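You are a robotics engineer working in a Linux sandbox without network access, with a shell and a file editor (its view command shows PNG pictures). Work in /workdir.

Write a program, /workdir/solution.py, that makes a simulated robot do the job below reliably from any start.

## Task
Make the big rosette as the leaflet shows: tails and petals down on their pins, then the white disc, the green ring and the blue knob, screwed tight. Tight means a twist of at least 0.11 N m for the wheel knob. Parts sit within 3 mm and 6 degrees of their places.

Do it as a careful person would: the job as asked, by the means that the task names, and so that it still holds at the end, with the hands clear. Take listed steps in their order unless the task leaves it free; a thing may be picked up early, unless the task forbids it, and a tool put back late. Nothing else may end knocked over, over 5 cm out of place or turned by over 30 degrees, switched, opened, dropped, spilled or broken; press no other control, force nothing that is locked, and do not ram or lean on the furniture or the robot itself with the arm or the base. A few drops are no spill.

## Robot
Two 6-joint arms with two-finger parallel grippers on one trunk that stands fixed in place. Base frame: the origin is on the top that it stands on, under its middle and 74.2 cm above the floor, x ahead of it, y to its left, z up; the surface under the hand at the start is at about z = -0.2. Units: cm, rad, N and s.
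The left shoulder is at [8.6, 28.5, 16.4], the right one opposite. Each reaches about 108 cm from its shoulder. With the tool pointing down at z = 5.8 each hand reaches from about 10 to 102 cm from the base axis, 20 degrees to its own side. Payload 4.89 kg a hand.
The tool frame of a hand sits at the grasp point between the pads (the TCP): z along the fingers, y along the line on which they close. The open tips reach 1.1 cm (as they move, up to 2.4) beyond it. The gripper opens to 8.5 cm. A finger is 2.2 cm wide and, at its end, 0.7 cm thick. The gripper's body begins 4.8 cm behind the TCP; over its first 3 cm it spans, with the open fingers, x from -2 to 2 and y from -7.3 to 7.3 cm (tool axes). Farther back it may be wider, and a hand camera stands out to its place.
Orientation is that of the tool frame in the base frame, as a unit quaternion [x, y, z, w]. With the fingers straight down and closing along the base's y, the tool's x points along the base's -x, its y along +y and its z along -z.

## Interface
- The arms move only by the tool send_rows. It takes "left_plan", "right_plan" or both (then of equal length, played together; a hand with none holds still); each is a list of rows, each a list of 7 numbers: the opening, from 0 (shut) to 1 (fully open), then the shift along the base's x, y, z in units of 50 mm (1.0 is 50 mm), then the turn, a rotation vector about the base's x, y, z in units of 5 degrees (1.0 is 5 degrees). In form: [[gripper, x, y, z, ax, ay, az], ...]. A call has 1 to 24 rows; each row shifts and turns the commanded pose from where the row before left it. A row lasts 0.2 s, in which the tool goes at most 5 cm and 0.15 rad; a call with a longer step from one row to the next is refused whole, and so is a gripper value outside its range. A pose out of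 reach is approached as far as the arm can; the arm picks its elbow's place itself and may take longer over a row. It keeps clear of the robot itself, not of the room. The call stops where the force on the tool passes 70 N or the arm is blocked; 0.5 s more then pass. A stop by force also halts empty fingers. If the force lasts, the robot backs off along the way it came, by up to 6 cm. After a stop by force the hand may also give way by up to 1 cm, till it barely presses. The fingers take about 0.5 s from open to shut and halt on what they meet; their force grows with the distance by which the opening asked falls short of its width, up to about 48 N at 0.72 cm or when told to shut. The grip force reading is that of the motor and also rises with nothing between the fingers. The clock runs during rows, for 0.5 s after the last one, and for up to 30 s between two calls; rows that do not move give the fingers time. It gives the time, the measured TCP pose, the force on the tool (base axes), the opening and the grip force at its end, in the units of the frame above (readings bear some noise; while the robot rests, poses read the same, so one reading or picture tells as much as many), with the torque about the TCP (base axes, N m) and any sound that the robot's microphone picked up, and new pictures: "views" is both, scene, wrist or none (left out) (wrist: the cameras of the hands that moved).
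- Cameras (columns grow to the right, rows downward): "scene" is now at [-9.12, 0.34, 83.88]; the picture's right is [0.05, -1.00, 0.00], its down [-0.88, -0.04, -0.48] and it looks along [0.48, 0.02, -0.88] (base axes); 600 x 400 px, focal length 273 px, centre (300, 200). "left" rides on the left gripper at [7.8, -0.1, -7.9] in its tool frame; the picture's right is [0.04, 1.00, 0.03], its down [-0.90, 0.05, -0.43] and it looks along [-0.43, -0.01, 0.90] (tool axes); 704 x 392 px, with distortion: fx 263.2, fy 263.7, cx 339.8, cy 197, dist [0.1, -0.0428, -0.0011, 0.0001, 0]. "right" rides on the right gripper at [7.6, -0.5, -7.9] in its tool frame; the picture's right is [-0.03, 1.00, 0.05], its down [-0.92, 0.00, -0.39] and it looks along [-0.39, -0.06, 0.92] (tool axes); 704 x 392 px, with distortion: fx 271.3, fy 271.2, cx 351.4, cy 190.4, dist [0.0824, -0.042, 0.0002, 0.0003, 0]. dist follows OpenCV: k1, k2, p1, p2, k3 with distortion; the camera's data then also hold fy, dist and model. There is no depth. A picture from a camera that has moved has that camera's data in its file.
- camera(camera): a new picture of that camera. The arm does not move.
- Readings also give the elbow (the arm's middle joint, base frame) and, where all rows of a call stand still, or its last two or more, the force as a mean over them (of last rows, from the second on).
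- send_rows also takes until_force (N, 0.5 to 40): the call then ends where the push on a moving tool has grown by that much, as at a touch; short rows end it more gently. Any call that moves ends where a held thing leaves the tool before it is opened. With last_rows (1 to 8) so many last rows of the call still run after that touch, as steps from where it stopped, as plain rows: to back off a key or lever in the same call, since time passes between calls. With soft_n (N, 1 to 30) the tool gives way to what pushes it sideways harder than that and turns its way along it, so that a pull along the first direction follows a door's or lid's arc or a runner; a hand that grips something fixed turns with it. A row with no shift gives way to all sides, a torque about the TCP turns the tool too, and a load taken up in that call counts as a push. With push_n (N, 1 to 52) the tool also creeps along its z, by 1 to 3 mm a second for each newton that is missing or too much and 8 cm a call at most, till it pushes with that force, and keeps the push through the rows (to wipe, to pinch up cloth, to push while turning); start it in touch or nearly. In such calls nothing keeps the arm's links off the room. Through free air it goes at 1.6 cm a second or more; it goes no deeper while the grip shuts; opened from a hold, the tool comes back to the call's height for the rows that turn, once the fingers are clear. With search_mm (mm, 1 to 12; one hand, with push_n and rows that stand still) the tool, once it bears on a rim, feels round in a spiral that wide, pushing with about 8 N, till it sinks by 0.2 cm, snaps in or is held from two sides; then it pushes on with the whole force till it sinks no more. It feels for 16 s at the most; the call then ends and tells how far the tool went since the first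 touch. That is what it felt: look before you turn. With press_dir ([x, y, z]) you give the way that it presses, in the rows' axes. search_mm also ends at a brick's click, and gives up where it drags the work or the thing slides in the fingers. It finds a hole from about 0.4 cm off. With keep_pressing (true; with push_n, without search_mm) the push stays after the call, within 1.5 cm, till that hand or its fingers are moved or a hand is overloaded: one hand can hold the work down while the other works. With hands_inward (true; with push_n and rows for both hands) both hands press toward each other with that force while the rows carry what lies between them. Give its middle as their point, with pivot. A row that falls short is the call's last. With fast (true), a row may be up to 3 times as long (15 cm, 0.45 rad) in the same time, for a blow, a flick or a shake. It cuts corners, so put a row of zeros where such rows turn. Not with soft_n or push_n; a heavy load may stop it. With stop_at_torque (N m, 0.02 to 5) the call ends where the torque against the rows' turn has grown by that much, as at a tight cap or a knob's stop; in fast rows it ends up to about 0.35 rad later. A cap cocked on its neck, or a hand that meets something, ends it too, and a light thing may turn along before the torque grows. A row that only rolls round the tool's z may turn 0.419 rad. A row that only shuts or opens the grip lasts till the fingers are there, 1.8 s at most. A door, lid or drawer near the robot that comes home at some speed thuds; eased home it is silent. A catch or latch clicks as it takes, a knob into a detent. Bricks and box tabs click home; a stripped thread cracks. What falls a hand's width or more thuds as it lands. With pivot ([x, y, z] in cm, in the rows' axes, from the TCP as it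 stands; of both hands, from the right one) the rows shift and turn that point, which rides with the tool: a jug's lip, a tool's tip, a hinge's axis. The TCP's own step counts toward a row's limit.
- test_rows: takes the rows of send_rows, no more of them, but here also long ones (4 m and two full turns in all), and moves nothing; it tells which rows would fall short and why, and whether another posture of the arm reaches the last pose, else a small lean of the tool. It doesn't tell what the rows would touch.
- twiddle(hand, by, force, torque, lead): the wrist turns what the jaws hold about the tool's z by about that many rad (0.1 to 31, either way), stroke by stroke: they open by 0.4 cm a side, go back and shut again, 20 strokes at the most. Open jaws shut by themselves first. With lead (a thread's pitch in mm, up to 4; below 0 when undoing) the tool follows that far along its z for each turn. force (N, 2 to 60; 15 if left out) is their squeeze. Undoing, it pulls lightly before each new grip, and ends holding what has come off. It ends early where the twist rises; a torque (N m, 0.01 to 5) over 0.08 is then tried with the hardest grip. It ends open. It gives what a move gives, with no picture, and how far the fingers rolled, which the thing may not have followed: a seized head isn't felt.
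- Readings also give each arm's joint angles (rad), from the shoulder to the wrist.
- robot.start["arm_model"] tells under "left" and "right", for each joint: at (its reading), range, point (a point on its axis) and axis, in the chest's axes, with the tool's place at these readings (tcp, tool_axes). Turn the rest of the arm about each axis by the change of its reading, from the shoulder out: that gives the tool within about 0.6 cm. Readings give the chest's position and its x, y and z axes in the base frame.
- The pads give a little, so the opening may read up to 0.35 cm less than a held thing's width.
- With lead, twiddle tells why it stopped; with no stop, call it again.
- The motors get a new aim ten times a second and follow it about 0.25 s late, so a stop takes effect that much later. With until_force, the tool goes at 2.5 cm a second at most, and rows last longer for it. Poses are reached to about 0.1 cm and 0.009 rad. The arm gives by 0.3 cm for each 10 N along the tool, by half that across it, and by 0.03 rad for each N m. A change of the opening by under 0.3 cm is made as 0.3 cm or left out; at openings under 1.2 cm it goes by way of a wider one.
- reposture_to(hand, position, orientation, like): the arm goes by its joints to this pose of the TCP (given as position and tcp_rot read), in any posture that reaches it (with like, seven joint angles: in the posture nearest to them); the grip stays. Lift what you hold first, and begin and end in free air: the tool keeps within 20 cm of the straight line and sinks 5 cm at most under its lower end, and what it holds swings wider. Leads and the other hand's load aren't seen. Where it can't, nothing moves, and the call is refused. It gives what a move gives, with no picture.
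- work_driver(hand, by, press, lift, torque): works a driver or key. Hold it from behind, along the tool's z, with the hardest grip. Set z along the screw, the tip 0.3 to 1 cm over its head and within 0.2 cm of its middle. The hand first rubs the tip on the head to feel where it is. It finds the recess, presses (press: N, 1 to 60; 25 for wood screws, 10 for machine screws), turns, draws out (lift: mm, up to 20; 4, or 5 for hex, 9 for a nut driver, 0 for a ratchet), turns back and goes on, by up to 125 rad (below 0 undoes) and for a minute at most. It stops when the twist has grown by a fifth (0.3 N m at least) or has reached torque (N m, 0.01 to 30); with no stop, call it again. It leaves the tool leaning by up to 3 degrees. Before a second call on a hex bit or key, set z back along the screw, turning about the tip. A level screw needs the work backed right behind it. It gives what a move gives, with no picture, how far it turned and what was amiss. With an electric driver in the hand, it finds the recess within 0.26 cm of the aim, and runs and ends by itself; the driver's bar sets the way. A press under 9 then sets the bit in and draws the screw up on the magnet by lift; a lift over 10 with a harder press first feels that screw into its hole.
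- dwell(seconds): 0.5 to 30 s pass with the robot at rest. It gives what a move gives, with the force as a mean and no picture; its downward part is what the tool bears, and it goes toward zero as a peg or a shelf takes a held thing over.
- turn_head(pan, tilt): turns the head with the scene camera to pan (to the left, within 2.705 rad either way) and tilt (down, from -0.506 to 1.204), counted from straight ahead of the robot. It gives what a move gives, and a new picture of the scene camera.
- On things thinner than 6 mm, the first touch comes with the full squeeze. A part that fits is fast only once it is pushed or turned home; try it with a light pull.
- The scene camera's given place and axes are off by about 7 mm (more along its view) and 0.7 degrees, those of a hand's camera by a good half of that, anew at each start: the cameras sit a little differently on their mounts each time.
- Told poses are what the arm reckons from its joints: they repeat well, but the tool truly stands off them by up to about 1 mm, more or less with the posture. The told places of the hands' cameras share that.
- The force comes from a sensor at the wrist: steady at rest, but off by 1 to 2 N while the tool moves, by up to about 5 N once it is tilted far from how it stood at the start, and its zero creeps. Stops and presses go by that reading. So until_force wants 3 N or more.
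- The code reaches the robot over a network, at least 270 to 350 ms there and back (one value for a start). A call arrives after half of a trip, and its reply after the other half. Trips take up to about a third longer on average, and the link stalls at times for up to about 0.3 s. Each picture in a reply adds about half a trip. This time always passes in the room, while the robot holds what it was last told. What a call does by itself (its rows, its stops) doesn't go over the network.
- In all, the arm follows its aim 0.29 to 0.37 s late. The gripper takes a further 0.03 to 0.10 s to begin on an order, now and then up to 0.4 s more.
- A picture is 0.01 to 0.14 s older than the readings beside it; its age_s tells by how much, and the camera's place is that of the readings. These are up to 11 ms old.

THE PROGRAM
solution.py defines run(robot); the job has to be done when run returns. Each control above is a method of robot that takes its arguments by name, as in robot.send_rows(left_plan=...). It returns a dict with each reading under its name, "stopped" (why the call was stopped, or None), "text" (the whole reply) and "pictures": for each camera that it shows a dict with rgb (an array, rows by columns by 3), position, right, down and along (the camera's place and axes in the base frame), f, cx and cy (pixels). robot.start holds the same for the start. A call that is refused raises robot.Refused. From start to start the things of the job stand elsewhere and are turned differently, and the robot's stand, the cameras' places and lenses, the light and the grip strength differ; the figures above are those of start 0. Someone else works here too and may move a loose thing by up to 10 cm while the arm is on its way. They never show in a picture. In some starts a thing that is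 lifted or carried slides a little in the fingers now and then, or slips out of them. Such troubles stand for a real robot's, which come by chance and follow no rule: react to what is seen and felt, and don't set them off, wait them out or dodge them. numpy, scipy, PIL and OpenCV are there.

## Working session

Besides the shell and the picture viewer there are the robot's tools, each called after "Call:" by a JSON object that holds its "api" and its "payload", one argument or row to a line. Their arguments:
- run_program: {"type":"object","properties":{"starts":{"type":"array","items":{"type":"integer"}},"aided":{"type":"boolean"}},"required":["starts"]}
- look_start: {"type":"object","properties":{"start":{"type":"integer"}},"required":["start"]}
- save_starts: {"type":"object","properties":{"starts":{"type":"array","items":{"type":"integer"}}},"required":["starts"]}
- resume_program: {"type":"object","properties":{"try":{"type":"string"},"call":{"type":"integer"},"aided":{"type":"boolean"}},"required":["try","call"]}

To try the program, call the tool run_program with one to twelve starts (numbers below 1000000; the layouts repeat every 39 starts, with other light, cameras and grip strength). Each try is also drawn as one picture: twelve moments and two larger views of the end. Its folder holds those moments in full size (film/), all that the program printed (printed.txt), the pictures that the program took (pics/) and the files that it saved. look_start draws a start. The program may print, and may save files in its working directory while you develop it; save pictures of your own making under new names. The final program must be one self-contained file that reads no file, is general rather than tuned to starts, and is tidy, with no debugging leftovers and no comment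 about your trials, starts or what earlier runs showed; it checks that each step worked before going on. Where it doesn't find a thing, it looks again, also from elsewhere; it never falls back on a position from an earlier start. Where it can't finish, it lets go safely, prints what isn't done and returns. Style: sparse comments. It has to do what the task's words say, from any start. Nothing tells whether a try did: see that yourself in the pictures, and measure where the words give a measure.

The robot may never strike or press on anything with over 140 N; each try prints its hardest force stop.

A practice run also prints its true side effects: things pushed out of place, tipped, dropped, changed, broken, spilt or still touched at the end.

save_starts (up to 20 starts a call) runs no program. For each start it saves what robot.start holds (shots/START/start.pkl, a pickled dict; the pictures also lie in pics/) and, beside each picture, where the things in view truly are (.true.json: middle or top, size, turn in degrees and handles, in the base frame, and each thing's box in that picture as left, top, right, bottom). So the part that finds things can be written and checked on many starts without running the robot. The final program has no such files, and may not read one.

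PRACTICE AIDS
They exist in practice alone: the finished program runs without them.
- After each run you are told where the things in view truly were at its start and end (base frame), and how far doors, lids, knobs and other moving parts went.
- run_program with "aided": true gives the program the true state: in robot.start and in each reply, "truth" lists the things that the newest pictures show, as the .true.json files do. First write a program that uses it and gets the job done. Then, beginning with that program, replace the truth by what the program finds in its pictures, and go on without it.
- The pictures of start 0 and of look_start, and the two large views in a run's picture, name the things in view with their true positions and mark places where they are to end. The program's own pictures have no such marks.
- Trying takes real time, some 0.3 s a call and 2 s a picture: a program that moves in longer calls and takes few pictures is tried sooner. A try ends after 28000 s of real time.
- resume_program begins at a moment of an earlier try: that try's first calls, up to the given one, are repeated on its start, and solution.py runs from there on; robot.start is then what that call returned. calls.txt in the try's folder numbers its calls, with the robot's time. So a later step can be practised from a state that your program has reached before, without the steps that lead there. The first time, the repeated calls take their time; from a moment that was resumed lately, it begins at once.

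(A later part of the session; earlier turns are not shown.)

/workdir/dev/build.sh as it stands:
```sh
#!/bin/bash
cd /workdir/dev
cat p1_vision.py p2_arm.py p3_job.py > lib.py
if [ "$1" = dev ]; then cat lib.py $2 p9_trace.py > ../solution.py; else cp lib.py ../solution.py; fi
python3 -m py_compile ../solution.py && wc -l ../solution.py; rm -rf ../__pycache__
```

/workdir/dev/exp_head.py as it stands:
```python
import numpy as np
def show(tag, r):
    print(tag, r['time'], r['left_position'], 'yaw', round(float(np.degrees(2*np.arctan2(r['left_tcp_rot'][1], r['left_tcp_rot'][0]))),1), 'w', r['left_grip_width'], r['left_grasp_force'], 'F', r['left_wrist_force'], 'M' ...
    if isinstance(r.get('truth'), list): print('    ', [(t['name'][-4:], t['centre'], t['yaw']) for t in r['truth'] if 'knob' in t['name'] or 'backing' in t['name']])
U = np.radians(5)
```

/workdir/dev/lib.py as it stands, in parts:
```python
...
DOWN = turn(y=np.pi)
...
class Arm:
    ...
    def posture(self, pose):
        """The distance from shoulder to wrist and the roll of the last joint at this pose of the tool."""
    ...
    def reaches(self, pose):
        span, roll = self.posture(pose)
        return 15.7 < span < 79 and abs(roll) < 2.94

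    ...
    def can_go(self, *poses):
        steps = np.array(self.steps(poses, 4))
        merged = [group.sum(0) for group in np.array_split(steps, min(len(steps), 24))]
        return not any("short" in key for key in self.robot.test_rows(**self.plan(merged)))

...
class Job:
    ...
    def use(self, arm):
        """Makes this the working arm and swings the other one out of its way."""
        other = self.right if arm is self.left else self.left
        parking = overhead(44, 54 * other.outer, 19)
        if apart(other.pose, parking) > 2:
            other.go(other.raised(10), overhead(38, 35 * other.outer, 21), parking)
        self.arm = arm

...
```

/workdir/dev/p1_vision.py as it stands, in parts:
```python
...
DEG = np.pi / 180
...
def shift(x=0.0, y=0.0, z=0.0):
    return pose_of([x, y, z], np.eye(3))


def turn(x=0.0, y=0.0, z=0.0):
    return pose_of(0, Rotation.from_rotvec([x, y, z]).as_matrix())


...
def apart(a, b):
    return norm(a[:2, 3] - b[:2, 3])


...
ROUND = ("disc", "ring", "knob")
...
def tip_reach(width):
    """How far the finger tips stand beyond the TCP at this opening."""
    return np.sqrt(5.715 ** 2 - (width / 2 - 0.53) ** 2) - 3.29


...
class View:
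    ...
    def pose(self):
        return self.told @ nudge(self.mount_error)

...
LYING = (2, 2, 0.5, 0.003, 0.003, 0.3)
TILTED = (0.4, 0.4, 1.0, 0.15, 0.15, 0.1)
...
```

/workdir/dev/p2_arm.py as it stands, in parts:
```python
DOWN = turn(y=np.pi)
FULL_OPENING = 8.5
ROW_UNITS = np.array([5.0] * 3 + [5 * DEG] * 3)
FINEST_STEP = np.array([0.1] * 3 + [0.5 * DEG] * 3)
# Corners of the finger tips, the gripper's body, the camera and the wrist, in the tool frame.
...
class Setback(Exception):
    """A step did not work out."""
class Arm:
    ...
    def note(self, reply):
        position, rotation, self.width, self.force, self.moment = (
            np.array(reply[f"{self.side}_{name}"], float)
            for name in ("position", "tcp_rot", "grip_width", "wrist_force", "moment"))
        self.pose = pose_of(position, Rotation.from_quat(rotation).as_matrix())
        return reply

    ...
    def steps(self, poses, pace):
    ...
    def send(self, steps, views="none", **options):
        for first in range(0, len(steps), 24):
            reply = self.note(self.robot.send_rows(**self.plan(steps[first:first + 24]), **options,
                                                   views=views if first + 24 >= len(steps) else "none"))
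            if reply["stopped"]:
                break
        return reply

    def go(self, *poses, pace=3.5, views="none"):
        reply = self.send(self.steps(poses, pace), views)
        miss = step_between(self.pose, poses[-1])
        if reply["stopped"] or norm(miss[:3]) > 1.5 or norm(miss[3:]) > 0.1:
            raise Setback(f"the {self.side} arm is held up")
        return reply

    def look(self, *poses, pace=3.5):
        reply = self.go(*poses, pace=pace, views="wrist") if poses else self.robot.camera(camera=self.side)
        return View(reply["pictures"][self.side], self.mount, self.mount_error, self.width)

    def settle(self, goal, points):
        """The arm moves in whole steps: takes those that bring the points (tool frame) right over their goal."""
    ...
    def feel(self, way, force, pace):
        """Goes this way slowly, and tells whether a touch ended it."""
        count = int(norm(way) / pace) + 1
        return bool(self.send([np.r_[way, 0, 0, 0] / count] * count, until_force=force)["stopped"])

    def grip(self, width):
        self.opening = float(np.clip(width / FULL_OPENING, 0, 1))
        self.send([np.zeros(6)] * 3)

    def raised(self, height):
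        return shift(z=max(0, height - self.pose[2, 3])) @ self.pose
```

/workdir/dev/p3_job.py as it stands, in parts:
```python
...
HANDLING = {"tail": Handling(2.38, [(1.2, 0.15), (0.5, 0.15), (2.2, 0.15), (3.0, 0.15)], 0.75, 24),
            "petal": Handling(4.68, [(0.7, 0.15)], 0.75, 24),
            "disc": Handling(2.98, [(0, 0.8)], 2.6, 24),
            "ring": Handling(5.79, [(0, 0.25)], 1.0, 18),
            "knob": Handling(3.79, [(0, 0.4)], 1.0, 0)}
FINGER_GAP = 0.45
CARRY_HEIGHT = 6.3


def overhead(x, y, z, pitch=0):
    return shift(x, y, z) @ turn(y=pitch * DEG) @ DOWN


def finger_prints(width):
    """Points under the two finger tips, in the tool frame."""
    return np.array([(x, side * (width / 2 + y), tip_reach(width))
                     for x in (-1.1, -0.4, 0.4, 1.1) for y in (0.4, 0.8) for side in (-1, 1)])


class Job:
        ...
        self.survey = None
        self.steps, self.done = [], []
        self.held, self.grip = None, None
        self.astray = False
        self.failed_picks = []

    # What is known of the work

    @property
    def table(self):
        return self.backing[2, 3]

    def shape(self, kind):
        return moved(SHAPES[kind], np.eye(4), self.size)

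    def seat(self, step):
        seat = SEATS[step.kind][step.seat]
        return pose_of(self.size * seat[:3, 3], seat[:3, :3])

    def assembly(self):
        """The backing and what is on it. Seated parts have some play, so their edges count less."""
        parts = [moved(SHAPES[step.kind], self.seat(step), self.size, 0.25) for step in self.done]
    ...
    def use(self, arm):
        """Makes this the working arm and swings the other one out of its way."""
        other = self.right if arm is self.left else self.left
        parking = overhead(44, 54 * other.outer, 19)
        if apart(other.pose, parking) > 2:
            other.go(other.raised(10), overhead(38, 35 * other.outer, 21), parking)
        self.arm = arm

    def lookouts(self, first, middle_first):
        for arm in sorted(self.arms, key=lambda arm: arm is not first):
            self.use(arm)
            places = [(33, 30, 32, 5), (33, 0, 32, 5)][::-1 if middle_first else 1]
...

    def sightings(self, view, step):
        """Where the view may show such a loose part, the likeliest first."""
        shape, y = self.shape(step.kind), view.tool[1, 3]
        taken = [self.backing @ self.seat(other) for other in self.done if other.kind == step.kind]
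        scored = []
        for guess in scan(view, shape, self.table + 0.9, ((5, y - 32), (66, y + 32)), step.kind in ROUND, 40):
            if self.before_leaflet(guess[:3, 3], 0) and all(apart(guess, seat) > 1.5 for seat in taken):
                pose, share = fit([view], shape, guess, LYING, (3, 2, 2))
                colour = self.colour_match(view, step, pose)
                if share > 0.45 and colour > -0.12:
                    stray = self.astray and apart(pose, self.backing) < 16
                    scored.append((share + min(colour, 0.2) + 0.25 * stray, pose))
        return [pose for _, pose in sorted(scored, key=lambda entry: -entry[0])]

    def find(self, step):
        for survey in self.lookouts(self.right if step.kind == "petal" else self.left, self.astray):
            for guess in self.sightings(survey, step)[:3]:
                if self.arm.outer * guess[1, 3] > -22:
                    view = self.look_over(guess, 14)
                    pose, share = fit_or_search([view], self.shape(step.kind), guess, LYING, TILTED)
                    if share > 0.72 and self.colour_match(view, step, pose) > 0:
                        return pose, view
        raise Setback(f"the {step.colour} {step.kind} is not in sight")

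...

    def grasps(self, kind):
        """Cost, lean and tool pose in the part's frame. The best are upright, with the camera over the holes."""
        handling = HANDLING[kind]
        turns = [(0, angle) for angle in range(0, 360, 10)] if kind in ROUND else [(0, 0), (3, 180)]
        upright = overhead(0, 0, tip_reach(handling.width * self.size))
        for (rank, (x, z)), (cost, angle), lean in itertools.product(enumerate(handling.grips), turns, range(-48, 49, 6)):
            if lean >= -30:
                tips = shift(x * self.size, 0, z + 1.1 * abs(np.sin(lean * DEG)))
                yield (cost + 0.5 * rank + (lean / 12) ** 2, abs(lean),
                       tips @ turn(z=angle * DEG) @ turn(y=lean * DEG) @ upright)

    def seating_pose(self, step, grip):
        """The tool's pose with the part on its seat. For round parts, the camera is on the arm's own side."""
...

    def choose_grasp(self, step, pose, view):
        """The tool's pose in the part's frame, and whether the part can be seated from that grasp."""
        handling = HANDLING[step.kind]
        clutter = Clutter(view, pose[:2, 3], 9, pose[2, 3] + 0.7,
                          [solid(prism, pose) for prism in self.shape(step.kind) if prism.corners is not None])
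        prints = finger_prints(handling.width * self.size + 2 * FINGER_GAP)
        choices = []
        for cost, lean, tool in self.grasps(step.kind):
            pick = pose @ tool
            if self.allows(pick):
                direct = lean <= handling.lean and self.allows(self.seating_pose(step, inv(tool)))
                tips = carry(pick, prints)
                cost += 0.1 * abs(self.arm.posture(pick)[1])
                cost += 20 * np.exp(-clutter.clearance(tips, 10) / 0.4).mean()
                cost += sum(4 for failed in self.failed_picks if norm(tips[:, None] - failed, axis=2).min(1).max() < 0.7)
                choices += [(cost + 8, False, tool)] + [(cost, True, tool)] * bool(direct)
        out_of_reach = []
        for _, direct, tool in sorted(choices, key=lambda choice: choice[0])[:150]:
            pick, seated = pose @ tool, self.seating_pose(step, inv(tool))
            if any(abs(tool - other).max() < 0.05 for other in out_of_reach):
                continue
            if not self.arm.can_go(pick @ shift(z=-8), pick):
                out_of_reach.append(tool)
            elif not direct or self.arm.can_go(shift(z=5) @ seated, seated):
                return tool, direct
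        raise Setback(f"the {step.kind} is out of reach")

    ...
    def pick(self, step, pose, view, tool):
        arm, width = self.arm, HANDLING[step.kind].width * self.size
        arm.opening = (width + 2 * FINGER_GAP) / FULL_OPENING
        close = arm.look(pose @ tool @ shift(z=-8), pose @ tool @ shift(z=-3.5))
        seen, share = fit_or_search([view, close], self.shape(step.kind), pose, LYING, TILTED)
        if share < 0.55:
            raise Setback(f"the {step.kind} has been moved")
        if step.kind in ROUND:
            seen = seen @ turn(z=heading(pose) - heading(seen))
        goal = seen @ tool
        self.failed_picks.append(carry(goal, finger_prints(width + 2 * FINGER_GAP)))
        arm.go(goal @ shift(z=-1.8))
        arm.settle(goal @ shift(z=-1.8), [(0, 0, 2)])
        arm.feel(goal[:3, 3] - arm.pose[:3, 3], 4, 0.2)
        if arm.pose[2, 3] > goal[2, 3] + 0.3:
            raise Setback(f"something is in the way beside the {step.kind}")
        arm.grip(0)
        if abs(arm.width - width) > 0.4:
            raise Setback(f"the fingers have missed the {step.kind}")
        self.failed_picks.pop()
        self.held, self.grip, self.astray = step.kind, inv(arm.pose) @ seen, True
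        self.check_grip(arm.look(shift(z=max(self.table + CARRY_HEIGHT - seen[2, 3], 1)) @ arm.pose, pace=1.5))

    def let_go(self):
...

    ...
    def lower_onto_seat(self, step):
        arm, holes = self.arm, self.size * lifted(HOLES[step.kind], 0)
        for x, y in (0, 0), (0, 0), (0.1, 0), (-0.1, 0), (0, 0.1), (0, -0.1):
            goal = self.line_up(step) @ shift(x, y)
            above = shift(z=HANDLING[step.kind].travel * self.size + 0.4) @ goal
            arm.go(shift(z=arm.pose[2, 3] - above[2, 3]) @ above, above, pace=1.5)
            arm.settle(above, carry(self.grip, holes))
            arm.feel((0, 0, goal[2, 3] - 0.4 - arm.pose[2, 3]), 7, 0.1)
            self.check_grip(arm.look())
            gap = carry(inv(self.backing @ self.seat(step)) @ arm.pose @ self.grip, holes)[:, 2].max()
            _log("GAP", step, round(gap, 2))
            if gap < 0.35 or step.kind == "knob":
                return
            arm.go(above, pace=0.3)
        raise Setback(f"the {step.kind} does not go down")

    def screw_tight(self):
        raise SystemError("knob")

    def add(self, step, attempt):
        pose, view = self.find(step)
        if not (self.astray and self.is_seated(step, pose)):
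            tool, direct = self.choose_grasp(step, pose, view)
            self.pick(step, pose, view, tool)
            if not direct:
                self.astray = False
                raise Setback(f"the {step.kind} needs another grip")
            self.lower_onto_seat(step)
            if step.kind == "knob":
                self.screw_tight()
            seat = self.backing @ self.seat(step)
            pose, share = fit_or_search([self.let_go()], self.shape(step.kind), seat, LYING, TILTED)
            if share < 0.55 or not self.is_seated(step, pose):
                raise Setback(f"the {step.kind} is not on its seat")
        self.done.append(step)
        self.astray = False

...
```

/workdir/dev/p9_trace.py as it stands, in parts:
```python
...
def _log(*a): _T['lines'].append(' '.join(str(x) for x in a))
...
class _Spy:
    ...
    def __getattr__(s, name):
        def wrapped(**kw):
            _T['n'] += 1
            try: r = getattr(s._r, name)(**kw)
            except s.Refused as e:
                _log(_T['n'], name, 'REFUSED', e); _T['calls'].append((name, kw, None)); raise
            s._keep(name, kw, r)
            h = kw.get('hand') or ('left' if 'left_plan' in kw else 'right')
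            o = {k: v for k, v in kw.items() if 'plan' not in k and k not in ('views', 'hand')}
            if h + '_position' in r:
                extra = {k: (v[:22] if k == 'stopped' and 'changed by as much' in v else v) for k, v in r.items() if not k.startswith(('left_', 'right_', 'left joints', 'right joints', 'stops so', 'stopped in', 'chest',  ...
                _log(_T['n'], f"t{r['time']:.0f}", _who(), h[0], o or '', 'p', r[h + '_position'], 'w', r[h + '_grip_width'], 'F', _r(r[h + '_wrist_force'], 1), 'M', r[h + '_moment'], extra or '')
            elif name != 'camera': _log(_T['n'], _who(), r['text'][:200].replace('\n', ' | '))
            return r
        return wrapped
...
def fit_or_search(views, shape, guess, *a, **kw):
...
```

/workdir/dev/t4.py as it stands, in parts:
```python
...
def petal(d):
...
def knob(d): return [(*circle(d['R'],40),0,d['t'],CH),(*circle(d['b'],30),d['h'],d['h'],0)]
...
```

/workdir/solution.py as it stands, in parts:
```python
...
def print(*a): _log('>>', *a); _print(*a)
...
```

```bash
cd /workdir && python3 - <<'EOF'
def rep(a,b):
    global s
    assert s.count(a)==1,(s.count(a),a); s=s.replace(a,b)
p='/workdir/dev/p2_arm.py'; s=open(p).read()
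rep('''        position, rotation, self.width, self.force, self.moment = (
            np.array(reply[f"{self.side}_{name}"], float)
            for name in ("position", "tcp_rot", "grip_width", "wrist_force", "moment"))
''','''        position, rotation, self.width = (reply[f"{self.side}_{key}"] for key in ("position", "tcp_rot", "grip_width"))
''')
rep('''        reply = self.send(self.steps(poses, pace), views)
''','''        """pace is in cm for each row. Slow moves are those near things: a touch ends them."""
        reply = self.send(self.steps(poses, pace), views, **({"until_force": 10} if pace <= SLOW else {}))
''')
rep('''FULL_OPENING = 8.5
''','''FULL_OPENING = 8.5
SLOW = 1.5
''')
rep('''    def grip(self, width):''','''    def twist(self, centre, angle, rows, torque):
        """Turns clockwise about the vertical through the centre, bearing down a little. Tells whether it stuck."""
        return bool(self.send([np.array([0, 0, -0.1, 0, 0, -angle]) / rows] * rows, stop_at_torque=torque,
                              pivot=(centre - self.pose[:3, 3]).tolist())["stopped"])

    def grip(self, width):''')
rep('''    def raised(self, height):''','''    def take(self, goal, width):
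        """Feels its way to the goal, and grips what is expected to have this width."""
        self.go(goal @ shift(z=-1.8), pace=SLOW)
        self.settle(goal @ shift(z=-1.8), [(0, 0, 2)])
        self.feel(goal[:3, 3] - self.pose[:3, 3], 4, 0.2)
        if self.pose[2, 3] > goal[2, 3] + 0.3:
            raise Setback("something is in the way of the fingers")
        self.grip(0)
        if abs(self.width - width) > 0.4:
            raise Setback("the fingers have missed")

    def raised(self, height):''')
open(p,'w').write(s)

p='/workdir/dev/p3_job.py'; s=open(p).read()
s=s.replace("pace=1.5","pace=SLOW")
rep('''        other = self.right if arm is self.left else self.left
        parking = overhead(44, 54 * other.outer, 19)
        if apart(other.pose, parking) > 2:
            other.go(other.raised(10), overhead(38, 35 * other.outer, 21), parking)
        self.arm = arm
''','''        self.arm = arm
        parking = overhead(44, 54 * self.other.outer, 19)
        if apart(self.other.pose, parking) > 2:
            self.other.go(self.other.raised(10), overhead(38, 35 * self.other.outer, 21), parking)
''')
rep('''    @property
    def table(self):''','''    @property
    def other(self):
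        return self.right if self.arm is self.left else self.left

    @property
    def table(self):''')
rep('''    def sightings(self, view, step):''','''    def locate(self, views, kind, guess):
        return fit_or_search(views, self.shape(kind), guess, LYING, TILTED, floor=self.table - 0.7)

    def sightings(self, view, step):''')
rep('''fit_or_search([view], self.shape(step.kind), guess, LYING, TILTED)''','''self.locate([view], step.kind, guess)''')
rep('''fit_or_search([view, close], self.shape(step.kind), pose, LYING, TILTED)''','''self.locate([view, close], step.kind, pose)''')
rep('''fit_or_search([self.let_go()], self.shape(step.kind), seat, LYING, TILTED)''','''self.locate([self.let_go()], step.kind, seat)''')
rep('''    def grasps(self, kind):''','''    def grasp(self, kind, x, z, angle, lean):
        """The tool's pose in the part's frame. A positive lean (degrees) raises the camera."""
        tips = shift(x * self.size, 0, z + 1.1 * abs(np.sin(lean * DEG))) @ turn(z=angle * DEG) @ turn(y=lean * DEG)
        return tips @ overhead(0, 0, tip_reach(self.width(kind)))

    def grasps(self, kind):''')
rep('''        handling = HANDLING[kind]
        turns = [(0, angle) for angle in range(0, 360, 10)] if kind in ROUND else [(0, 0), (3, 180)]
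        upright = overhead(0, 0, tip_reach(handling.width * self.size))
        for (rank, (x, z)), (cost, angle), lean in itertools.product(enumerate(handling.grips), turns, range(-48, 49, 6)):
            if lean >= -30:
                tips = shift(x * self.size, 0, z + 1.1 * abs(np.sin(lean * DEG)))
                yield (cost + 0.5 * rank + (lean / 12) ** 2, abs(lean),
                       tips @ turn(z=angle * DEG) @ turn(y=lean * DEG) @ upright)
''','''        turns = [(0, angle) for angle in range(0, 360, 10)] if kind in ROUND else [(0, 0), (3, 180)]
        for rank, place in enumerate(HANDLING[kind].grips):
            for (cost, angle), lean in itertools.product(turns, range(-30, 49, 6)):
                yield cost + 0.5 * rank + (lean / 12) ** 2, abs(lean), self.grasp(kind, *place, angle, lean)
''')
rep('''    def seat(self, step):''','''    def width(self, kind):
        return HANDLING[kind].width * self.size

    def seat(self, step):''')
rep('''finger_prints(handling.width * self.size + 2 * FINGER_GAP)''','''finger_prints(self.width(step.kind) + 2 * FINGER_GAP)''')
rep('''        handling = HANDLING[step.kind]
        clutter''','''        clutter''')
rep('''lean <= handling.lean''','''lean <= HANDLING[step.kind].lean''')
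rep('''self.arm, HANDLING[step.kind].width * self.size''','''self.arm, self.width(step.kind)''')
rep('''        close = arm.look(pose @ tool @ shift(z=-8), pose @ tool @ shift(z=-3.5))
''','''        arm.go(pose @ tool @ shift(z=-8))
        close = arm.look(pose @ tool @ shift(z=-3.5), pace=SLOW)
''')
rep('''        arm.go(goal @ shift(z=-1.8))
        arm.settle(goal @ shift(z=-1.8), [(0, 0, 2)])
        arm.feel(goal[:3, 3] - arm.pose[:3, 3], 4, 0.2)
        if arm.pose[2, 3] > goal[2, 3] + 0.3:
            raise Setback(f"something is in the way beside the {step.kind}")
        arm.grip(0)
        if abs(arm.width - width) > 0.4:
            raise Setback(f"the fingers have missed the {step.kind}")
''','''        arm.take(goal, width)
''')
rep('''            if gap < 0.35 or step.kind == "knob":''','''            if gap < (0.82 * self.size if step.kind == "knob" else 0.35):''')
rep('''    def screw_tight(self):
        raise SystemError("knob")
''','''    def hold_rosette(self):
        """The other hand takes the nearest petal, leaning away from the knob."""
        helper = self.other
        petals = [self.backing @ self.seat(step) for step in self.done if step.kind == "petal"]
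        goal = max(petals, key=lambda petal: helper.outer * petal[1, 3]) @ self.grasp("petal", 0.7, 0, 180, -30)
        helper.opening = (self.width("petal") + 2 * FINGER_GAP) / FULL_OPENING
        helper.go(overhead(38, 35 * helper.outer, 21), goal @ shift(z=-6))
        helper.take(goal, self.width("petal"))

    def screw_tight(self, step):
        arm, helper = self.arm, self.other
        centre = (self.backing @ self.seat(step))[:3, 3]
        wound_back = self.seating_pose(step, inv(self.grasp("knob", 0, 0.4, 0, 0))) @ turn(z=-STROKE / 2)
        try:
            self.hold_rosette()
            arm.twist(centre, -STROKE / 2, 12, SNUG)
            self.held, snug = None, False
            for _ in range(30):
                stuck = arm.twist(centre, 0.8, 24, TIGHT) if snug else arm.twist(centre, STROKE, 24, SNUG)
                if stuck and snug:
                    return
                snug = stuck
                arm.grip(self.width("knob") + 2 * FINGER_GAP)
                arm.go(wound_back)
                arm.grip(0)
            raise Setback("the knob does not get tight")
        finally:
            helper.grip(self.width("petal") + 2 * FINGER_GAP)
            helper.go(helper.pose @ shift(z=-6), pace=2)
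''')
rep('''CARRY_HEIGHT = 6.3
''','''CARRY_HEIGHT = 6.3
STROKE = 2.1
SNUG, TIGHT = 0.08, 0.19
''')
open(p,'w').write(s)
p='/workdir/dev/p9_trace.py'; s=open(p).read()
rep('''not in ('views', 'hand')''','''not in ('views', 'hand', 'pivot')''')
rep('''extra or '')
''','''extra or '')
                if 'pivot' in kw: _log('      ', [(t['name'][-4:], t['centre'], t['yaw'], t['tilt']) for t in r.get('truth') or [] if t['name'][-4:] in ('knob', 'king')])
''')
open(p,'w').write(s)
EOF
dev/build.sh dev
```

```text
1159 ../solution.py
```

Call:
{"api": "run_program", "payload": {
  "starts": [6,3,2],
  "aided": true
}}

```text
start 6: the program ran to its end; ended at 933 s after 371 calls; force stops 0; side effects: rosette knob is still touched; picture: runs/016_start6/film.png
truly, at the start (base frame, cm): rosette backing middle [30.2, 17.6, 1.8], turned 110.0 degrees; rosette petal middle [28.3, -13.6, 0.9], turned -58.0 degrees; rosette petal middle [26.7, -23.4, 0.9], turned 175.0 degrees; rosette petal middle [35.4, -11.1, 0.9], turned 90.0 degrees; rosette petal middle [34.9, -23.2, 0.9], turned -93.0 degrees; rosette petal middle [43.2, -12.6, 0.9], turned -93.0 degrees; rosette petal middle [42.6, -23.7, 0.9], turned -93.0 degrees; rosette tail middle [31.6, 50.9, 0.9], turned -178.0 degrees; rosette tail middle [31.8, 45.2, 0.9], turned -178.0 degrees; rosette tail middle [31.9, 39.6, 0.9], turned -178.0 degrees; rosette disc middle [46.0, 46.8, 0.6], turned 97.0 degrees; rosette ring middle [44.2, 32.3, 0.3], turned 29.0 degrees; big rosette leaflet middle [62.1, 13.3, 12.6], turned -96.0 degrees; petal tray middle [35.2, -17.7, 0.1], turned -93.0 degrees; rosette parts tray middle [38.2, 41.5, 0.1], turned -88.0 degrees
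truly, at the end (base frame, cm): rosette backing middle [29.3, 15.3, 1.8], turned 109.0 degrees; rosette petal middle [29.8, 10.7, 1.4], turned -41.0 degrees; rosette petal middle [22.0, 17.6, 1.4], turned 137.0 degrees; rosette petal middle [24.9, 9.0, 1.4], turned -102.0 degrees; rosette petal middle [30.8, 15.9, 1.4], turned 20.0 degrees; rosette petal middle [21.0, 12.5, 1.4], turned -163.0 degrees; rosette petal middle [26.8, 19.2, 1.4], turned 80.0 degrees; rosette tail middle [38.0, 14.2, 0.5], turned 6.0 degrees; rosette tail middle [37.2, 18.0, 0.5], turned 19.0 degrees; rosette tail middle [35.4, 21.5, 0.5], turned 33.0 degrees; rosette disc middle [25.9, 14.2, 2.5], turned -25.0 degrees; rosette ring middle [25.9, 14.3, 2.8], turned -146.0 degrees; wheel knob middle [25.9, 14.1, 4.9], turned -82.0 degrees; white t-shirt middle [34.5, -42.1, 2.5], its own corners (two of the hem, then the upper outer ends) [[26.6, -41.8, -0.5], [33.9, -41.7, -0.5], [38.5, -52.4, -0.5], [29.8, -33.9, -0.5]], the middle of its top edge [42.7, -45.2, -0.1], 20% lying open; rosette parts tray middle [38.2, 41.5, 0.1], turned -88.0 degrees; petal tray middle [35.2, -17.7, 0.1], turned -93.0 degrees
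@ 275 the knob needs another grip
@ 324 the knob does not go down
1154, in run
    try: _run(_Spy(robot))
         ~~~~^^^^^^^^^^^^^
  File "solution.py", line 1079, in run
    Job(robot).run()
    ~~~~~~~~~~~~~~^^
  File "solution.py", line 1074, in run
    self.persist(self.add, step)
    ~~~~~~~~~~~~^^^^^^^^^^^^^^^^
  File "solution.py", line 1061, in persist
    return action(*arguments, attempt)
  File "solution.py", line 1036, in add
    self.screw_tight()
    ~~~~~~~~~~~~~~~~^^
TypeError: Job.screw_tight() missing 1 required positional argument: 'step'

calls 371 cpu 25

start 3: the program ran to its end; ended at 753 s after 307 calls; force stops 0; side effects: rosette knob is still touched; picture: runs/016_start3/film.png
truly, at the start (base frame, cm): rosette backing middle [30.5, 10.7, 1.5], turned -84.0 degrees; rosette petal middle [29.7, -15.8, 0.7], turned -94.0 degrees; rosette petal middle [30.9, -26.7, 0.7], turned -84.0 degrees; rosette petal middle [38.4, -15.8, 0.7], turned -72.0 degrees; rosette petal middle [38.7, -25.9, 0.7], turned -84.0 degrees; rosette petal middle [45.5, -14.7, 0.7], turned -84.0 degrees; rosette petal middle [46.5, -25.0, 0.7], turned -84.0 degrees; rosette tail middle [27.8, 39.0, 0.7], turned 10.0 degrees; rosette tail middle [26.6, 33.2, 0.7], turned -177.0 degrees; rosette disc middle [39.4, 39.5, 0.4], turned -96.0 degrees; rosette ring middle [40.6, 26.9, 0.1], turned 68.0 degrees; wheel knob middle [13.9, 23.2, -0.2], turned -114.0 degrees; big rosette leaflet middle [61.2, 9.5, 12.4], turned -84.0 degrees; petal tray middle [38.2, -20.7, -0.1], turned -84.0 degrees; rosette parts tray middle [32.9, 35.3, -0.1], turned -87.0 degrees
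truly, at the end (base frame, cm): rosette backing middle [30.5, 10.7, 1.5], turned -84.0 degrees; rosette petal middle [31.0, 15.1, 1.1], turned 126.0 degrees; rosette petal middle [31.9, 6.6, 1.1], turned -114.0 degrees; rosette petal middle [29.0, 10.5, 1.1], turned -175.0 degrees; rosette petal middle [35.9, 15.6, 1.1], turned 66.0 degrees; rosette petal middle [36.8, 7.1, 1.1], turned -54.0 degrees; rosette petal middle [38.8, 11.6, 1.1], turned 6.0 degrees; rosette tail middle [22.7, 13.6, 0.3], turned 172.0 degrees; rosette tail middle [22.6, 9.8, 0.3], turned -173.0 degrees; rosette tail middle [23.4, 6.2, 0.3], turned -160.0 degrees; rosette disc middle [33.8, 11.0, 2.2], turned 144.0 degrees; rosette ring middle [33.8, 11.0, 2.4], turned 56.0 degrees; wheel knob middle [14.0, 23.2, 0.8], turned -114.0 degrees; white t-shirt middle [44.1, -47.4, 2.3], its own corners (two of the hem, then the upper outer ends) [[36.3, -48.6, -0.7], [43.4, -47.1, -0.7], [49.9, -56.7, -0.8], [38.0, -40.2, -0.8]], the middle of its top edge [52.7, -48.9, -0.4], 20% lying open; rosette parts tray middle [32.9, 35.3, -0.1], turned -87.0 degrees; petal tray middle [38.2, -20.7, -0.1], turned -84.0 degrees
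@ 69 the left arm is held up
@ 237 the disc has been moved
@ 300 the left arm is held up
@ 301 the left arm is held up
@ 302 the left arm is held up
@ 303 the left arm is held up
@ 304 the left arm is held up
@ 305 the left arm is held up
@ 306 the left arm is held up
@ 307 the left arm is held up
the left arm is held up
calls 307 cpu 19

start 2: the program ran to its end; ended at 675 s after 279 calls; force stops 0; side effects: rosette knob is still touched; picture: runs/016_start2/film.png
truly, at the start (base frame, cm): rosette backing middle [47.7, 7.9, 1.8], turned -177.0 degrees; rosette petal middle [29.8, -15.5, 0.9], turned -98.0 degrees; rosette petal middle [28.2, -27.0, 0.9], turned -98.0 degrees; rosette petal middle [37.7, -16.5, 0.9], turned -98.0 degrees; rosette petal middle [35.5, -29.0, 0.9], turned -156.0 degrees; rosette petal middle [45.4, -18.4, 0.9], turned 77.0 degrees; rosette petal middle [44.4, -30.8, 0.9], turned 97.0 degrees; rosette tail middle [39.4, 41.3, 0.9], turned -5.0 degrees; rosette tail middle [42.0, 47.3, 0.9], turned 158.0 degrees; rosette tail middle [38.2, 36.3, 0.9], turned 173.0 degrees; rosette disc middle [52.5, 40.5, 0.6], turned -108.0 degrees; rosette ring middle [52.0, 29.6, 0.3], turned 46.0 degrees; wheel knob middle [34.5, 30.7, 0.5], turned 133.0 degrees; petal tray middle [36.9, -22.3, 0.1], turned -98.0 degrees; big rosette leaflet middle [66.0, 7.3, 12.6], turned -97.0 degrees; rosette parts tray middle [44.5, 37.2, 0.1], turned -97.0 degrees
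truly, at the end (base frame, cm): rosette backing middle [45.8, 7.3, 1.8], turned -178.0 degrees; rosette petal middle [50.3, 6.5, 1.4], turned 32.0 degrees; rosette petal middle [46.1, -1.4, 1.4], turned -87.0 degrees; rosette petal middle [50.5, 1.3, 1.4], turned -27.0 degrees; rosette petal middle [41.3, 6.1, 1.4], turned 153.0 degrees; rosette petal middle [45.7, 8.9, 1.4], turned 93.0 degrees; rosette petal middle [41.5, 0.9, 1.4], turned -148.0 degrees; rosette tail middle [49.3, 15.2, 0.5], turned 78.0 degrees; rosette tail middle [45.4, 15.6, 0.5], turned 93.0 degrees; rosette tail middle [41.6, 14.9, 0.5], turned 107.0 degrees; rosette disc middle [45.9, 3.7, 2.5], turned 159.0 degrees; rosette ring middle [45.9, 3.7, 2.8], turned -44.0 degrees; wheel knob middle [45.9, 3.8, 4.6], turned 54.0 degrees; white t-shirt middle [37.3, -45.7, 2.5], its own corners (two of the hem, then the upper outer ends) [[29.4, -45.2, -0.5], [36.7, -45.3, -0.5], [41.0, -56.1, -0.5], [32.8, -37.4, -0.5]], the middle of its top edge [45.4, -49.0, -0.1], 20% lying open; big rosette leaflet middle [66.0, 7.3, 12.6], turned -97.0 degrees; petal tray middle [36.9, -22.3, 0.1], turned -98.0 degrees
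1154, in run
    try: _run(_Spy(robot))
         ~~~~^^^^^^^^^^^^^
  File "solution.py", line 1079, in run
    Job(robot).run()
    ~~~~~~~~~~~~~~^^
  File "solution.py", line 1074, in run
    self.persist(self.add, step)
    ~~~~~~~~~~~~^^^^^^^^^^^^^^^^
  File "solution.py", line 1061, in persist
    return action(*arguments, attempt)
  File "solution.py", line 1036, in add
    self.screw_tight()
    ~~~~~~~~~~~~~~~~^^
TypeError: Job.screw_tight() missing 1 required positional argument: 'step'

calls 279 cpu 17
```

```bash
cd /workdir && cat > dev/tr.sh <<'EOF'
#!/bin/bash
# tr.sh RUN from to [width]
awk -v a=$2 -v b=$3 '$1 ~ /^[0-9]+$/ {n=$1+0} n>=a && n<=b' /workdir/runs/$1/trace.txt | sed -e "s/{'until_force': \([0-9]*\)}/u\1/" -e "s/lower_onto_seat/los/" -e "s/left hand out of reach, approached as far as the arm can/OOR/" -e "s/right hand out of reach, approached as far as the arm can/OOR/" -e 's/, /,/g' -e "s/'stopped': 'stopped in/STOP/"| cut -c1-${4:-190}
EOF
chmod +x dev/tr.sh; dev/tr.sh 016_start3 66 73; echo; dev/tr.sh 016_start3 233 241; echo;  dev/tr.sh 016_start3 288 302; echo; dev/tr.sh 016_start6 290 312; grep "GAP.*knob" runs/016_start{6,2}/trace.txt | awk '{printf "%s ", $NF}'
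```

```text
66 t156 pick/take/grip l  p [26.07,44.97,3.23] w 2.23 F [1.0,0.1,0.4] M [0.02,0.15,-0.02] 
67 t159 pick/look l u10 p [26.1,44.91,8.17] w 2.23 F [1.0,0.2,-0.5] M [-0.04,0.14,0.0] 
   fit 128 pick/check_grip [67] share 0.96 at [24.56,44.37,5.38] yaw 20.2 tilt 0.5 d [0.0,0.09,-0.04] [-0.0,0.5,0.7]
68 t163 los/line_up/look l  p [24.79,34.18,8.27] w 2.23 F [-0.4,0.1,-0.9] M [-0.02,-0.05,0.02] {'OOR': "row 13 (row 13: the arm would meet the robot's body; short by 1.1 cm and 0.122 rad)"}
69 t165 los/line_up/look l  p [23.55,26.74,8.29] w 2.23 F [0.3,0.8,-0.8] M [-0.14,0.05,-0.01] 
!! SETBACK the left arm is held up
70 t167 free_hand l u10 p [23.55,26.74,8.29] w 2.23 F [0.1,0.6,-0.5] M [-0.12,0.02,-0.01] 
71 free_hand/set_down/can_go every row is in reach
72 t171 free_hand/set_down l  p [31.57,26.97,4.15] w 2.23 F [0.5,0.4,-0.1] M [-0.06,0.06,0.03] 
73 t175 free_hand/set_down/feel l u4 p [31.57,26.94,2.51] w 2.23 F [0.5,0.2,-0.1] M [-0.04,0.02,0.02] {STOP row 15 (lef'}

233 t581 find/look_over/look l  p [44.27,39.44,14.01] w 2.93 F [0.9,0.2,0.1] M [-0.04,0.14,0.01] 
   fit 497 find/locate [233] share 0.99 at [39.37,39.48,-0.33] yaw 0.0 tilt 0.0 d [0.08,0.02,0.04] [0.0,-0.0,-0.0]
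234 choose_grasp/can_go every row is in reach
235 choose_grasp/can_go every row is in reach
236 t584 pick l  p [39.39,39.44,10.77] w 3.72 F [0.6,0.8,-0.6] M [-0.11,0.11,-0.02] 
237 t586 pick/look l u10 p [39.36,39.47,6.37] w 3.72 F [-0.1,-0.5,-0.5] M [0.08,-0.01,-0.01] 
   fit 498 pick/locate [233,237] share 0.19 at [39.37,39.48,-0.3] yaw 0.0 tilt 0.0 d [0.0,-0.0,0.03] [0.0,-0.0,0.0]
!! SETBACK the disc has been moved
238 t589 free_hand l u10 p [39.38,39.47,9.0] w 3.72 F [0.5,-0.5,-1.1] M [0.05,0.1,-0.02] 
239 t592 find/lookouts/look l  p [33.02,35.98,31.97] w 3.72 F [0.5,1.0,-0.8] M [-0.15,0.13,-0.01] 
240 t596 find/look_over/look l  p [39.52,41.46,13.97] w 3.72 F [-0.2,-0.3,0.1] M [0.01,-0.04,-0.02] 
   fit 529 find/locate [240] share 0.99 at [34.62,41.41,-0.32] yaw 0.0 tilt 0.0 d [0.06,-0.01,-0.06] [0.0,-0.0,-0.0]
241 choose_grasp/can_go every row is in reach

288 t718 los/feel l u7 p [33.83,10.6,4.21] w 5.4 F [0.2,0.3,0.3] M [-0.04,0.04,0.01] {STOP row 17 (lef'}
   fit 628 los/check_grip [289] share 0.75 at [33.85,10.93,2.01] yaw -12.0 tilt 0.5 d [0.01,-0.05,-0.04] [0.2,0.1,-0.0]
GAP Step(colour='green',kind='ring',seat=0) 0.07
290 t720 let_go/grip l  p [33.83,10.6,4.2] w 6.17 F [-0.1,0.2,-0.6] M [-0.01,0.01,0.0] 
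291 t723 let_go/look l u10 p [33.83,10.59,8.19] w 6.17 F [0.0,0.3,-0.8] M [-0.02,0.02,0.0] 
   fit 641 locate [291] share 0.99 at [33.84,10.9,1.7] yaw -173.8 tilt 0.0 d [0.07,0.18,-0.26] [-0.0,0.0,-0.0]
292 t727 find/lookouts/look l  p [32.96,35.98,32.01] w 6.17 F [0.2,-0.5,-0.9] M [0.07,0.05,-0.02] 
293 t731 find/look_over/look l  p [21.8,20.09,13.97] w 6.17 F [0.3,-0.3,-0.8] M [0.05,0.08,0.0] 
   fit 669 find/locate [293] share 1.00 at [13.95,23.11,-0.5] yaw 0.0 tilt 0.0 d [-0.31,-0.49,-1.06] [0.0,0.0,0.0]
294 choose_grasp/can_go every row is in reach
295 t734 pick l  p [15.86,22.1,10.24] w 4.49 F [0.0,0.3,0.1] M [-0.07,0.03,0.03] 
296 t736 pick/look l u10 p [14.94,22.46,5.75] w 4.49 F [-0.2,0.2,-0.5] M [-0.02,0.0,0.01] 
   fit 670 pick/locate [293,296] share 0.99 at [13.94,23.16,-0.83] yaw 0.0 tilt 0.0 d [-0.01,0.05,-0.33] [0.0,-0.0,-0.0]
297 t738 pick/take l u10 p [14.69,22.76,3.83] w 4.49 F [-0.2,-0.1,-0.4] M [0.04,0.0,0.01] 
298 t741 pick/take/feel l u4 p [14.38,22.9,1.99] w 4.49 F [0.3,0.8,0.3] M [-0.11,0.05,0.05] 
299 t743 pick/take/grip l  p [14.38,22.9,2.01] w 3.53 F [0.0,0.6,-0.1] M [-0.07,0.03,0.03] 
300 t744 pick/look l u10 p [14.38,22.94,2.97] w 3.53 F [-0.3,0.2,-0.7] M [-0.03,-0.01,-0.01] {'OOR': "row 1 (row 1: the arm would meet the robot's body; short by 0.3 cm and 0.0 rad)"}
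!! SETBACK the left arm is held up
301 t746 free_hand l u10 p [14.38,22.94,2.97] w 3.53 F [-0.6,-0.1,-0.6] M [0.0,-0.04,-0.01] {'OOR': "row 1 (row 1: the arm would meet the robot's body; short by 1.0 cm and 0.0 rad)"}
!! SETBACK the left arm is held up
302 t747 free_hand l u10 p [14.38,22.94,2.97] w 3.53 F [-0.5,-0.2,-1.1] M [0.03,-0.02,-0.02] {'OOR': "row 1 (row 1: the arm would meet the robot's body; short by 1.0 cm and 0.0 rad)"}
!! SETBACK the left arm is held up

290 t737 pick/take/feel l u4 p [32.9,32.97,2.58] w 4.63 F [-0.3,0.2,0.8] M [-0.01,-0.05,0.0] 
291 t738 pick/take/grip l  p [32.91,32.98,2.59] w 3.72 F [0.0,0.3,0.6] M [-0.05,-0.03,0.0] 
292 t742 pick/look l u10 p [32.93,32.95,8.31] w 3.72 F [-0.4,0.3,0.2] M [-0.03,-0.08,-0.01] 
   fit 620 pick/check_grip [292] share 0.96 at [32.95,33.05,5.64] yaw -0.0 tilt 0.2 d [-0.08,0.05,-0.01] [-0.1,0.1,0.0]
293 t748 los/line_up/look l  p [26.88,7.72,8.36] w 3.72 F [-0.1,0.4,0.5] M [-0.06,-0.02,-0.01] 
   fit 621 los/line_up/check_grip [293] share 0.89 at [26.9,7.61,5.69] yaw -150.2 tilt 0.3 d [-0.0,0.01,-0.01] [-0.1,0.1,0.0]
   fit 622 los/line_up/track_backing [293] share 0.80 at [26.92,14.04,-0.6] yaw 19.6 tilt 0.0 d [-0.05,-0.06,0.01] [0.0,-0.0,0.3]
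294 t753 los l u10 p [26.86,14.14,7.48] w 3.72 F [-0.3,0.5,0.6] M [-0.06,-0.07,0.0] 
295 t755 los/feel l u7 p [26.89,14.14,6.92] w 3.72 F [-0.5,0.3,1.3] M [0.0,-0.1,0.01] {STOP row 10 (lef'}
   fit 635 los/check_grip [296] share 0.89 at [26.92,14.04,4.23] yaw -149.7 tilt 0.2 d [0.0,0.01,-0.01] [-0.1,0.1,0.0]
GAP Step(colour='blue',kind='knob',seat=0) 0.88
297 t758 los l u10 p [26.86,14.04,7.43] w 3.72 F [-0.3,0.9,0.3] M [-0.12,-0.07,-0.01] 
298 t760 los/line_up/look l  p [26.82,7.6,8.41] w 3.72 F [-0.1,0.8,-0.1] M [-0.09,-0.01,-0.02] 
   fit 636 los/line_up/check_grip [298] share 0.91 at [26.83,7.5,5.69] yaw -150.2 tilt 0.3 d [0.0,0.01,-0.01] [-0.0,0.1,0.0]
   fit 637 los/line_up/track_backing [298] share 0.78 at [26.75,13.99,-0.6] yaw 19.3 tilt 0.0 d [-0.18,0.01,-0.0] [0.0,-0.0,-0.3]
299 t765 los l u10 p [26.67,14.16,7.44] w 3.72 F [0.0,0.7,0.4] M [-0.05,-0.01,-0.01] 
300 t766 los/settle l  p [26.67,14.04,7.45] w 3.72 F [-0.5,0.3,0.5] M [-0.02,-0.07,-0.02] 
301 t769 los/feel l u7 p [26.69,14.01,6.93] w 3.72 F [-0.1,0.4,0.9] M [-0.02,-0.02,0.0] {STOP row 10 (lef'}
   fit 650 los/check_grip [302] share 0.98 at [26.73,13.95,4.21] yaw -150.2 tilt 0.6 d [0.0,-0.0,-0.0] [-0.0,0.0,0.0]
GAP Step(colour='blue',kind='knob',seat=0) 0.88
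303 t771 los l u10 p [26.66,14.11,7.42] w 3.72 F [-0.3,0.3,0.3] M [-0.03,-0.06,0.0] 
304 t773 los/line_up/look l  p [26.71,7.6,8.41] w 3.72 F [-0.5,0.8,0.3] M [-0.1,-0.06,-0.02] 
   fit 651 los/line_up/check_grip [304] share 1.00 at [26.72,7.49,5.7] yaw -150.3 tilt 0.2 d [0.0,0.0,-0.0] [-0.0,0.0,0.0]
   fit 652 los/line_up/track_backing [304] share 0.85 at [26.62,14.03,-0.59] yaw 19.3 tilt 0.0 d [-0.12,0.08,0.01] [0.0,-0.0,-0.0]
305 t778 los l u10 p [26.54,14.28,7.48] w 3.72 F [-0.2,0.2,0.4] M [0.0,-0.04,0.01] 
306 t780 los/settle l  p [26.56,14.17,7.49] w 3.72 F [-0.1,0.2,0.0] M [-0.01,-0.02,-0.01] 
307 t783 los/feel l u7 p [26.56,14.14,6.94] w 3.72 F [0.0,0.1,1.2] M [0.03,-0.02,-0.02] {STOP row 10 (lef'}
   fit 665 los/check_grip [308] share 0.98 at [26.6,14.06,4.22] yaw -150.4 tilt 0.7 d [0.01,0.01,-0.0] [-0.0,-0.0,-0.0]
GAP Step(colour='blue',kind='knob',seat=0) 0.87
309 t785 los l u10 p [26.55,14.28,7.44] w 3.72 F [-0.2,0.4,0.1] M [-0.05,-0.04,-0.01] 
310 t787 los/line_up/look l  p [26.55,7.64,8.41] w 3.72 F [0.2,0.5,0.4] M [-0.06,0.03,0.01] 
   fit 666 los/line_up/check_grip [310] share 0.98 at [26.56,7.51,5.69] yaw -149.8 tilt 0.3 d [-0.0,0.0,-0.0] [0.0,0.0,0.0]
   fit 667 los/line_up/track_backing [310] share 0.84 at [26.45,14.13,-0.59] yaw 18.7 tilt 0.0 d [-0.12,0.15,0.0] [0.0,-0.0,-0.6]
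311 t792 los l u10 p [26.41,14.12,7.46] w 3.72 F [-0.3,0.1,0.5] M [-0.01,-0.05,0.0] 
312 t795 los/feel l u7 p [26.4,14.12,6.93] w 3.72 F [0.0,0.5,1.8] M [-0.07,0.01,0.0] {STOP row 10 (lef'}
   fit 680 los/check_grip [313] share 0.91 at [26.44,14.0,4.23] yaw -150.0 tilt 0.1 d [-0.0,-0.0,-0.01] [-0.1,0.0,0.0]
GAP Step(colour='blue',kind='knob',seat=0) 0.85
0.88 0.88 0.87 0.85 0.87 0.85 0.84 0.82 0.84 0.87 0.8 0.58 
```

```bash
cd /workdir && cat dev/exp_head.py - > solution.py <<'EOF'
def run(robot):
    out = [robot.send_rows(left_plan=[[0]*7]*3, views='none')]
    out.append(robot.send_rows(left_plan=[[0]*7]*8, push_n=4, views='none'))
    out.append(robot.send_rows(left_plan=[[0,0,0,0,0,0,1.5]]*24, push_n=4, views='none'))
    for i in range(5):
        out.append(robot.send_rows(left_plan=[[0,0,0,0,0,0,-1]]*12, push_n=4, views='none'))
    out.append(robot.twiddle(hand='left', by=6.28, lead=1.25))
    out.append(robot.twiddle(hand='left', by=6.28, lead=1.25))
    for r in out:
        T = {t['name'][-4:]: t for t in r['truth']}
        print(r['left_position'], r['left_wrist_force'], r['left_moment'][2], T['king']['centre'][:2], T['knob']['centre'], T['knob']['yaw'], T['knob']['foot_top_z'])
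EOF
```

```text
(no output)
```

Call:
{"api": "resume_program", "payload": {
  "try": "016_start6",
  "call": 296,
  "aided": true
}}

```text
start 6: the program ran to its end; ended at 853 s after 10 calls; force stops 0; side effects: the hand isn't clear of rosette knob; picture: runs/017_start6/film.png
truly, at the start (base frame, cm): rosette backing middle [30.2, 17.6, 1.8], turned 110.0 degrees; rosette petal middle [28.3, -13.6, 0.9], turned -58.0 degrees; rosette petal middle [26.7, -23.4, 0.9], turned 175.0 degrees; rosette petal middle [35.4, -11.1, 0.9], turned 90.0 degrees; rosette petal middle [34.9, -23.2, 0.9], turned -93.0 degrees; rosette petal middle [43.2, -12.6, 0.9], turned -93.0 degrees; rosette petal middle [42.6, -23.7, 0.9], turned -93.0 degrees; rosette tail middle [31.6, 50.9, 0.9], turned -178.0 degrees; rosette tail middle [31.8, 45.2, 0.9], turned -178.0 degrees; rosette tail middle [31.9, 39.6, 0.9], turned -178.0 degrees; rosette disc middle [46.0, 46.8, 0.6], turned 97.0 degrees; rosette ring middle [44.2, 32.3, 0.3], turned 29.0 degrees; big rosette leaflet middle [62.1, 13.3, 12.6], turned -96.0 degrees; petal tray middle [35.2, -17.7, 0.1], turned -93.0 degrees; rosette parts tray middle [38.2, 41.5, 0.1], turned -88.0 degrees
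truly, at the end (base frame, cm): rosette backing middle [23.2, 13.4, 1.8], turned -79.0 degrees; rosette petal middle [23.3, 18.0, 1.4], turned 129.0 degrees; rosette petal middle [30.1, 10.1, 1.4], turned -50.0 degrees; rosette petal middle [28.4, 18.9, 1.4], turned 71.0 degrees; rosette petal middle [21.6, 13.1, 1.4], turned -169.0 degrees; rosette petal middle [31.8, 15.0, 1.4], turned 10.0 degrees; rosette petal middle [25.0, 9.1, 1.4], turned -109.0 degrees; rosette tail middle [14.8, 15.8, 0.5], turned 175.0 degrees; rosette tail middle [14.9, 11.8, 0.5], turned -169.0 degrees; rosette tail middle [16.2, 8.1, 0.5], turned -157.0 degrees; rosette disc middle [26.7, 14.0, 2.5], turned 148.0 degrees; rosette ring middle [26.7, 14.0, 2.8], turned 20.0 degrees; wheel knob middle [26.7, 14.1, 4.5], turned -70.0 degrees; white t-shirt middle [34.5, -42.1, 2.5], its own corners (two of the hem, then the upper outer ends) [[26.6, -41.8, -0.5], [33.9, -41.7, -0.5], [38.5, -52.4, -0.5], [29.8, -33.9, -0.5]], the middle of its top edge [42.7, -45.2, -0.1], 20% lying open; rosette parts tray middle [37.0, 44.5, 0.1], turned -94.0 degrees; petal tray middle [35.2, -17.7, 0.1], turned -93.0 degrees
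[26.91, 14.12, 6.95] [-0.7, 0.2, 1.3] 0.0 [30.3, 15.3] [26.9, 14.1, 4.9] 46.0 [4.2, 5.5]
[26.91, 14.12, 6.95] [-1.5, 0.7, 3.8] 0.0 [30.3, 15.3] [26.9, 14.1, 4.9] 46.0 [4.2, 5.5]
[26.92, 14.06, 6.92] [-0.8, 0.4, 3.6] -0.11 [23.5, 13.1] [26.9, 14.1, 4.9] -134.0 [4.2, 5.5]
[26.87, 14.08, 6.9] [-0.6, 0.9, 3.9] 0.01 [23.5, 13.1] [26.9, 14.1, 4.8] 166.0 [4.1, 5.5]
[26.86, 14.15, 6.87] [-0.8, 1.0, 3.8] 0.0 [23.5, 13.1] [26.9, 14.1, 4.8] 106.0 [4.1, 5.5]
[26.9, 14.1, 6.85] [1.6, 1.0, 3.2] 0.02 [23.5, 13.1] [26.9, 14.0, 4.8] 46.0 [4.1, 5.5]
[26.9, 14.06, 6.85] [0.0, 1.4, 3.4] 0.0 [23.4, 13.1] [26.8, 14.1, 4.8] -14.0 [4.1, 5.5]
[26.86, 14.03, 6.83] [1.6, 0.9, 3.5] 0.0 [23.4, 13.1] [26.8, 14.1, 4.8] -70.0 [4.1, 5.4]
[26.77, 14.01, 6.74] [-0.3, 0.6, 0.2] -0.02 [23.1, 13.3] [26.7, 14.0, 4.6] -70.0 [3.9, 5.3]
[26.8, 14.05, 6.75] [-0.2, 0.6, 0.5] 0.0 [23.2, 13.4] [26.7, 14.1, 4.5] -70.0 [3.8, 5.2]
```

```bash
cd /workdir && cat dev/lib.py - > solution.py <<'EOF'

def run(robot):
    job = Job(robot)
    for arm in job.arms:
        arm.go(shift(min(0, 36 - arm.pose[0, 3]), 0, 1) @ arm.pose)
    out = []
    for arm in job.arms:
        job.use(arm)
        arm.go(overhead(36, 25 * arm.outer, 12))
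        for az in (-75, -50, -25, 0, 20):
          for z in (3, 8.5):
            line = f'{arm.side[0]} az{az} z{z}: '
            for radius, lean in ((26, 0), (23, 0), (23, 12), (20, 12), (20, 24), (17, 24), (17, 36)):
                a = az * DEG * arm.outer
                s = ''
                for h in (-170, -90, 0, 90):
                    tool = shift(*(arm.base[:2] + radius * np.array([np.cos(a), np.sin(a)])), z) @ turn(z=a) @ turn(y=lean * DEG) @ turn(z=h * DEG) @ DOWN
                    if abs(arm.posture(tool)[1]) > 2.94: s += 'r'; continue
                    far = shift(8 * np.cos(a), 8 * np.sin(a)) @ tool
                    ok = arm.can_go(far, tool)
                    s += {(1, 1): '.', (1, 0): 'B', (0, 1): 'o', (0, 0): 'x'}[(int(arm.reaches(tool)), int(ok))]
                line += f'{radius}/{lean}:{s} '
            out.append(line)
    open('map.txt', 'w').write('\n'.join(out))
EOF
```

```text
(no output)
```

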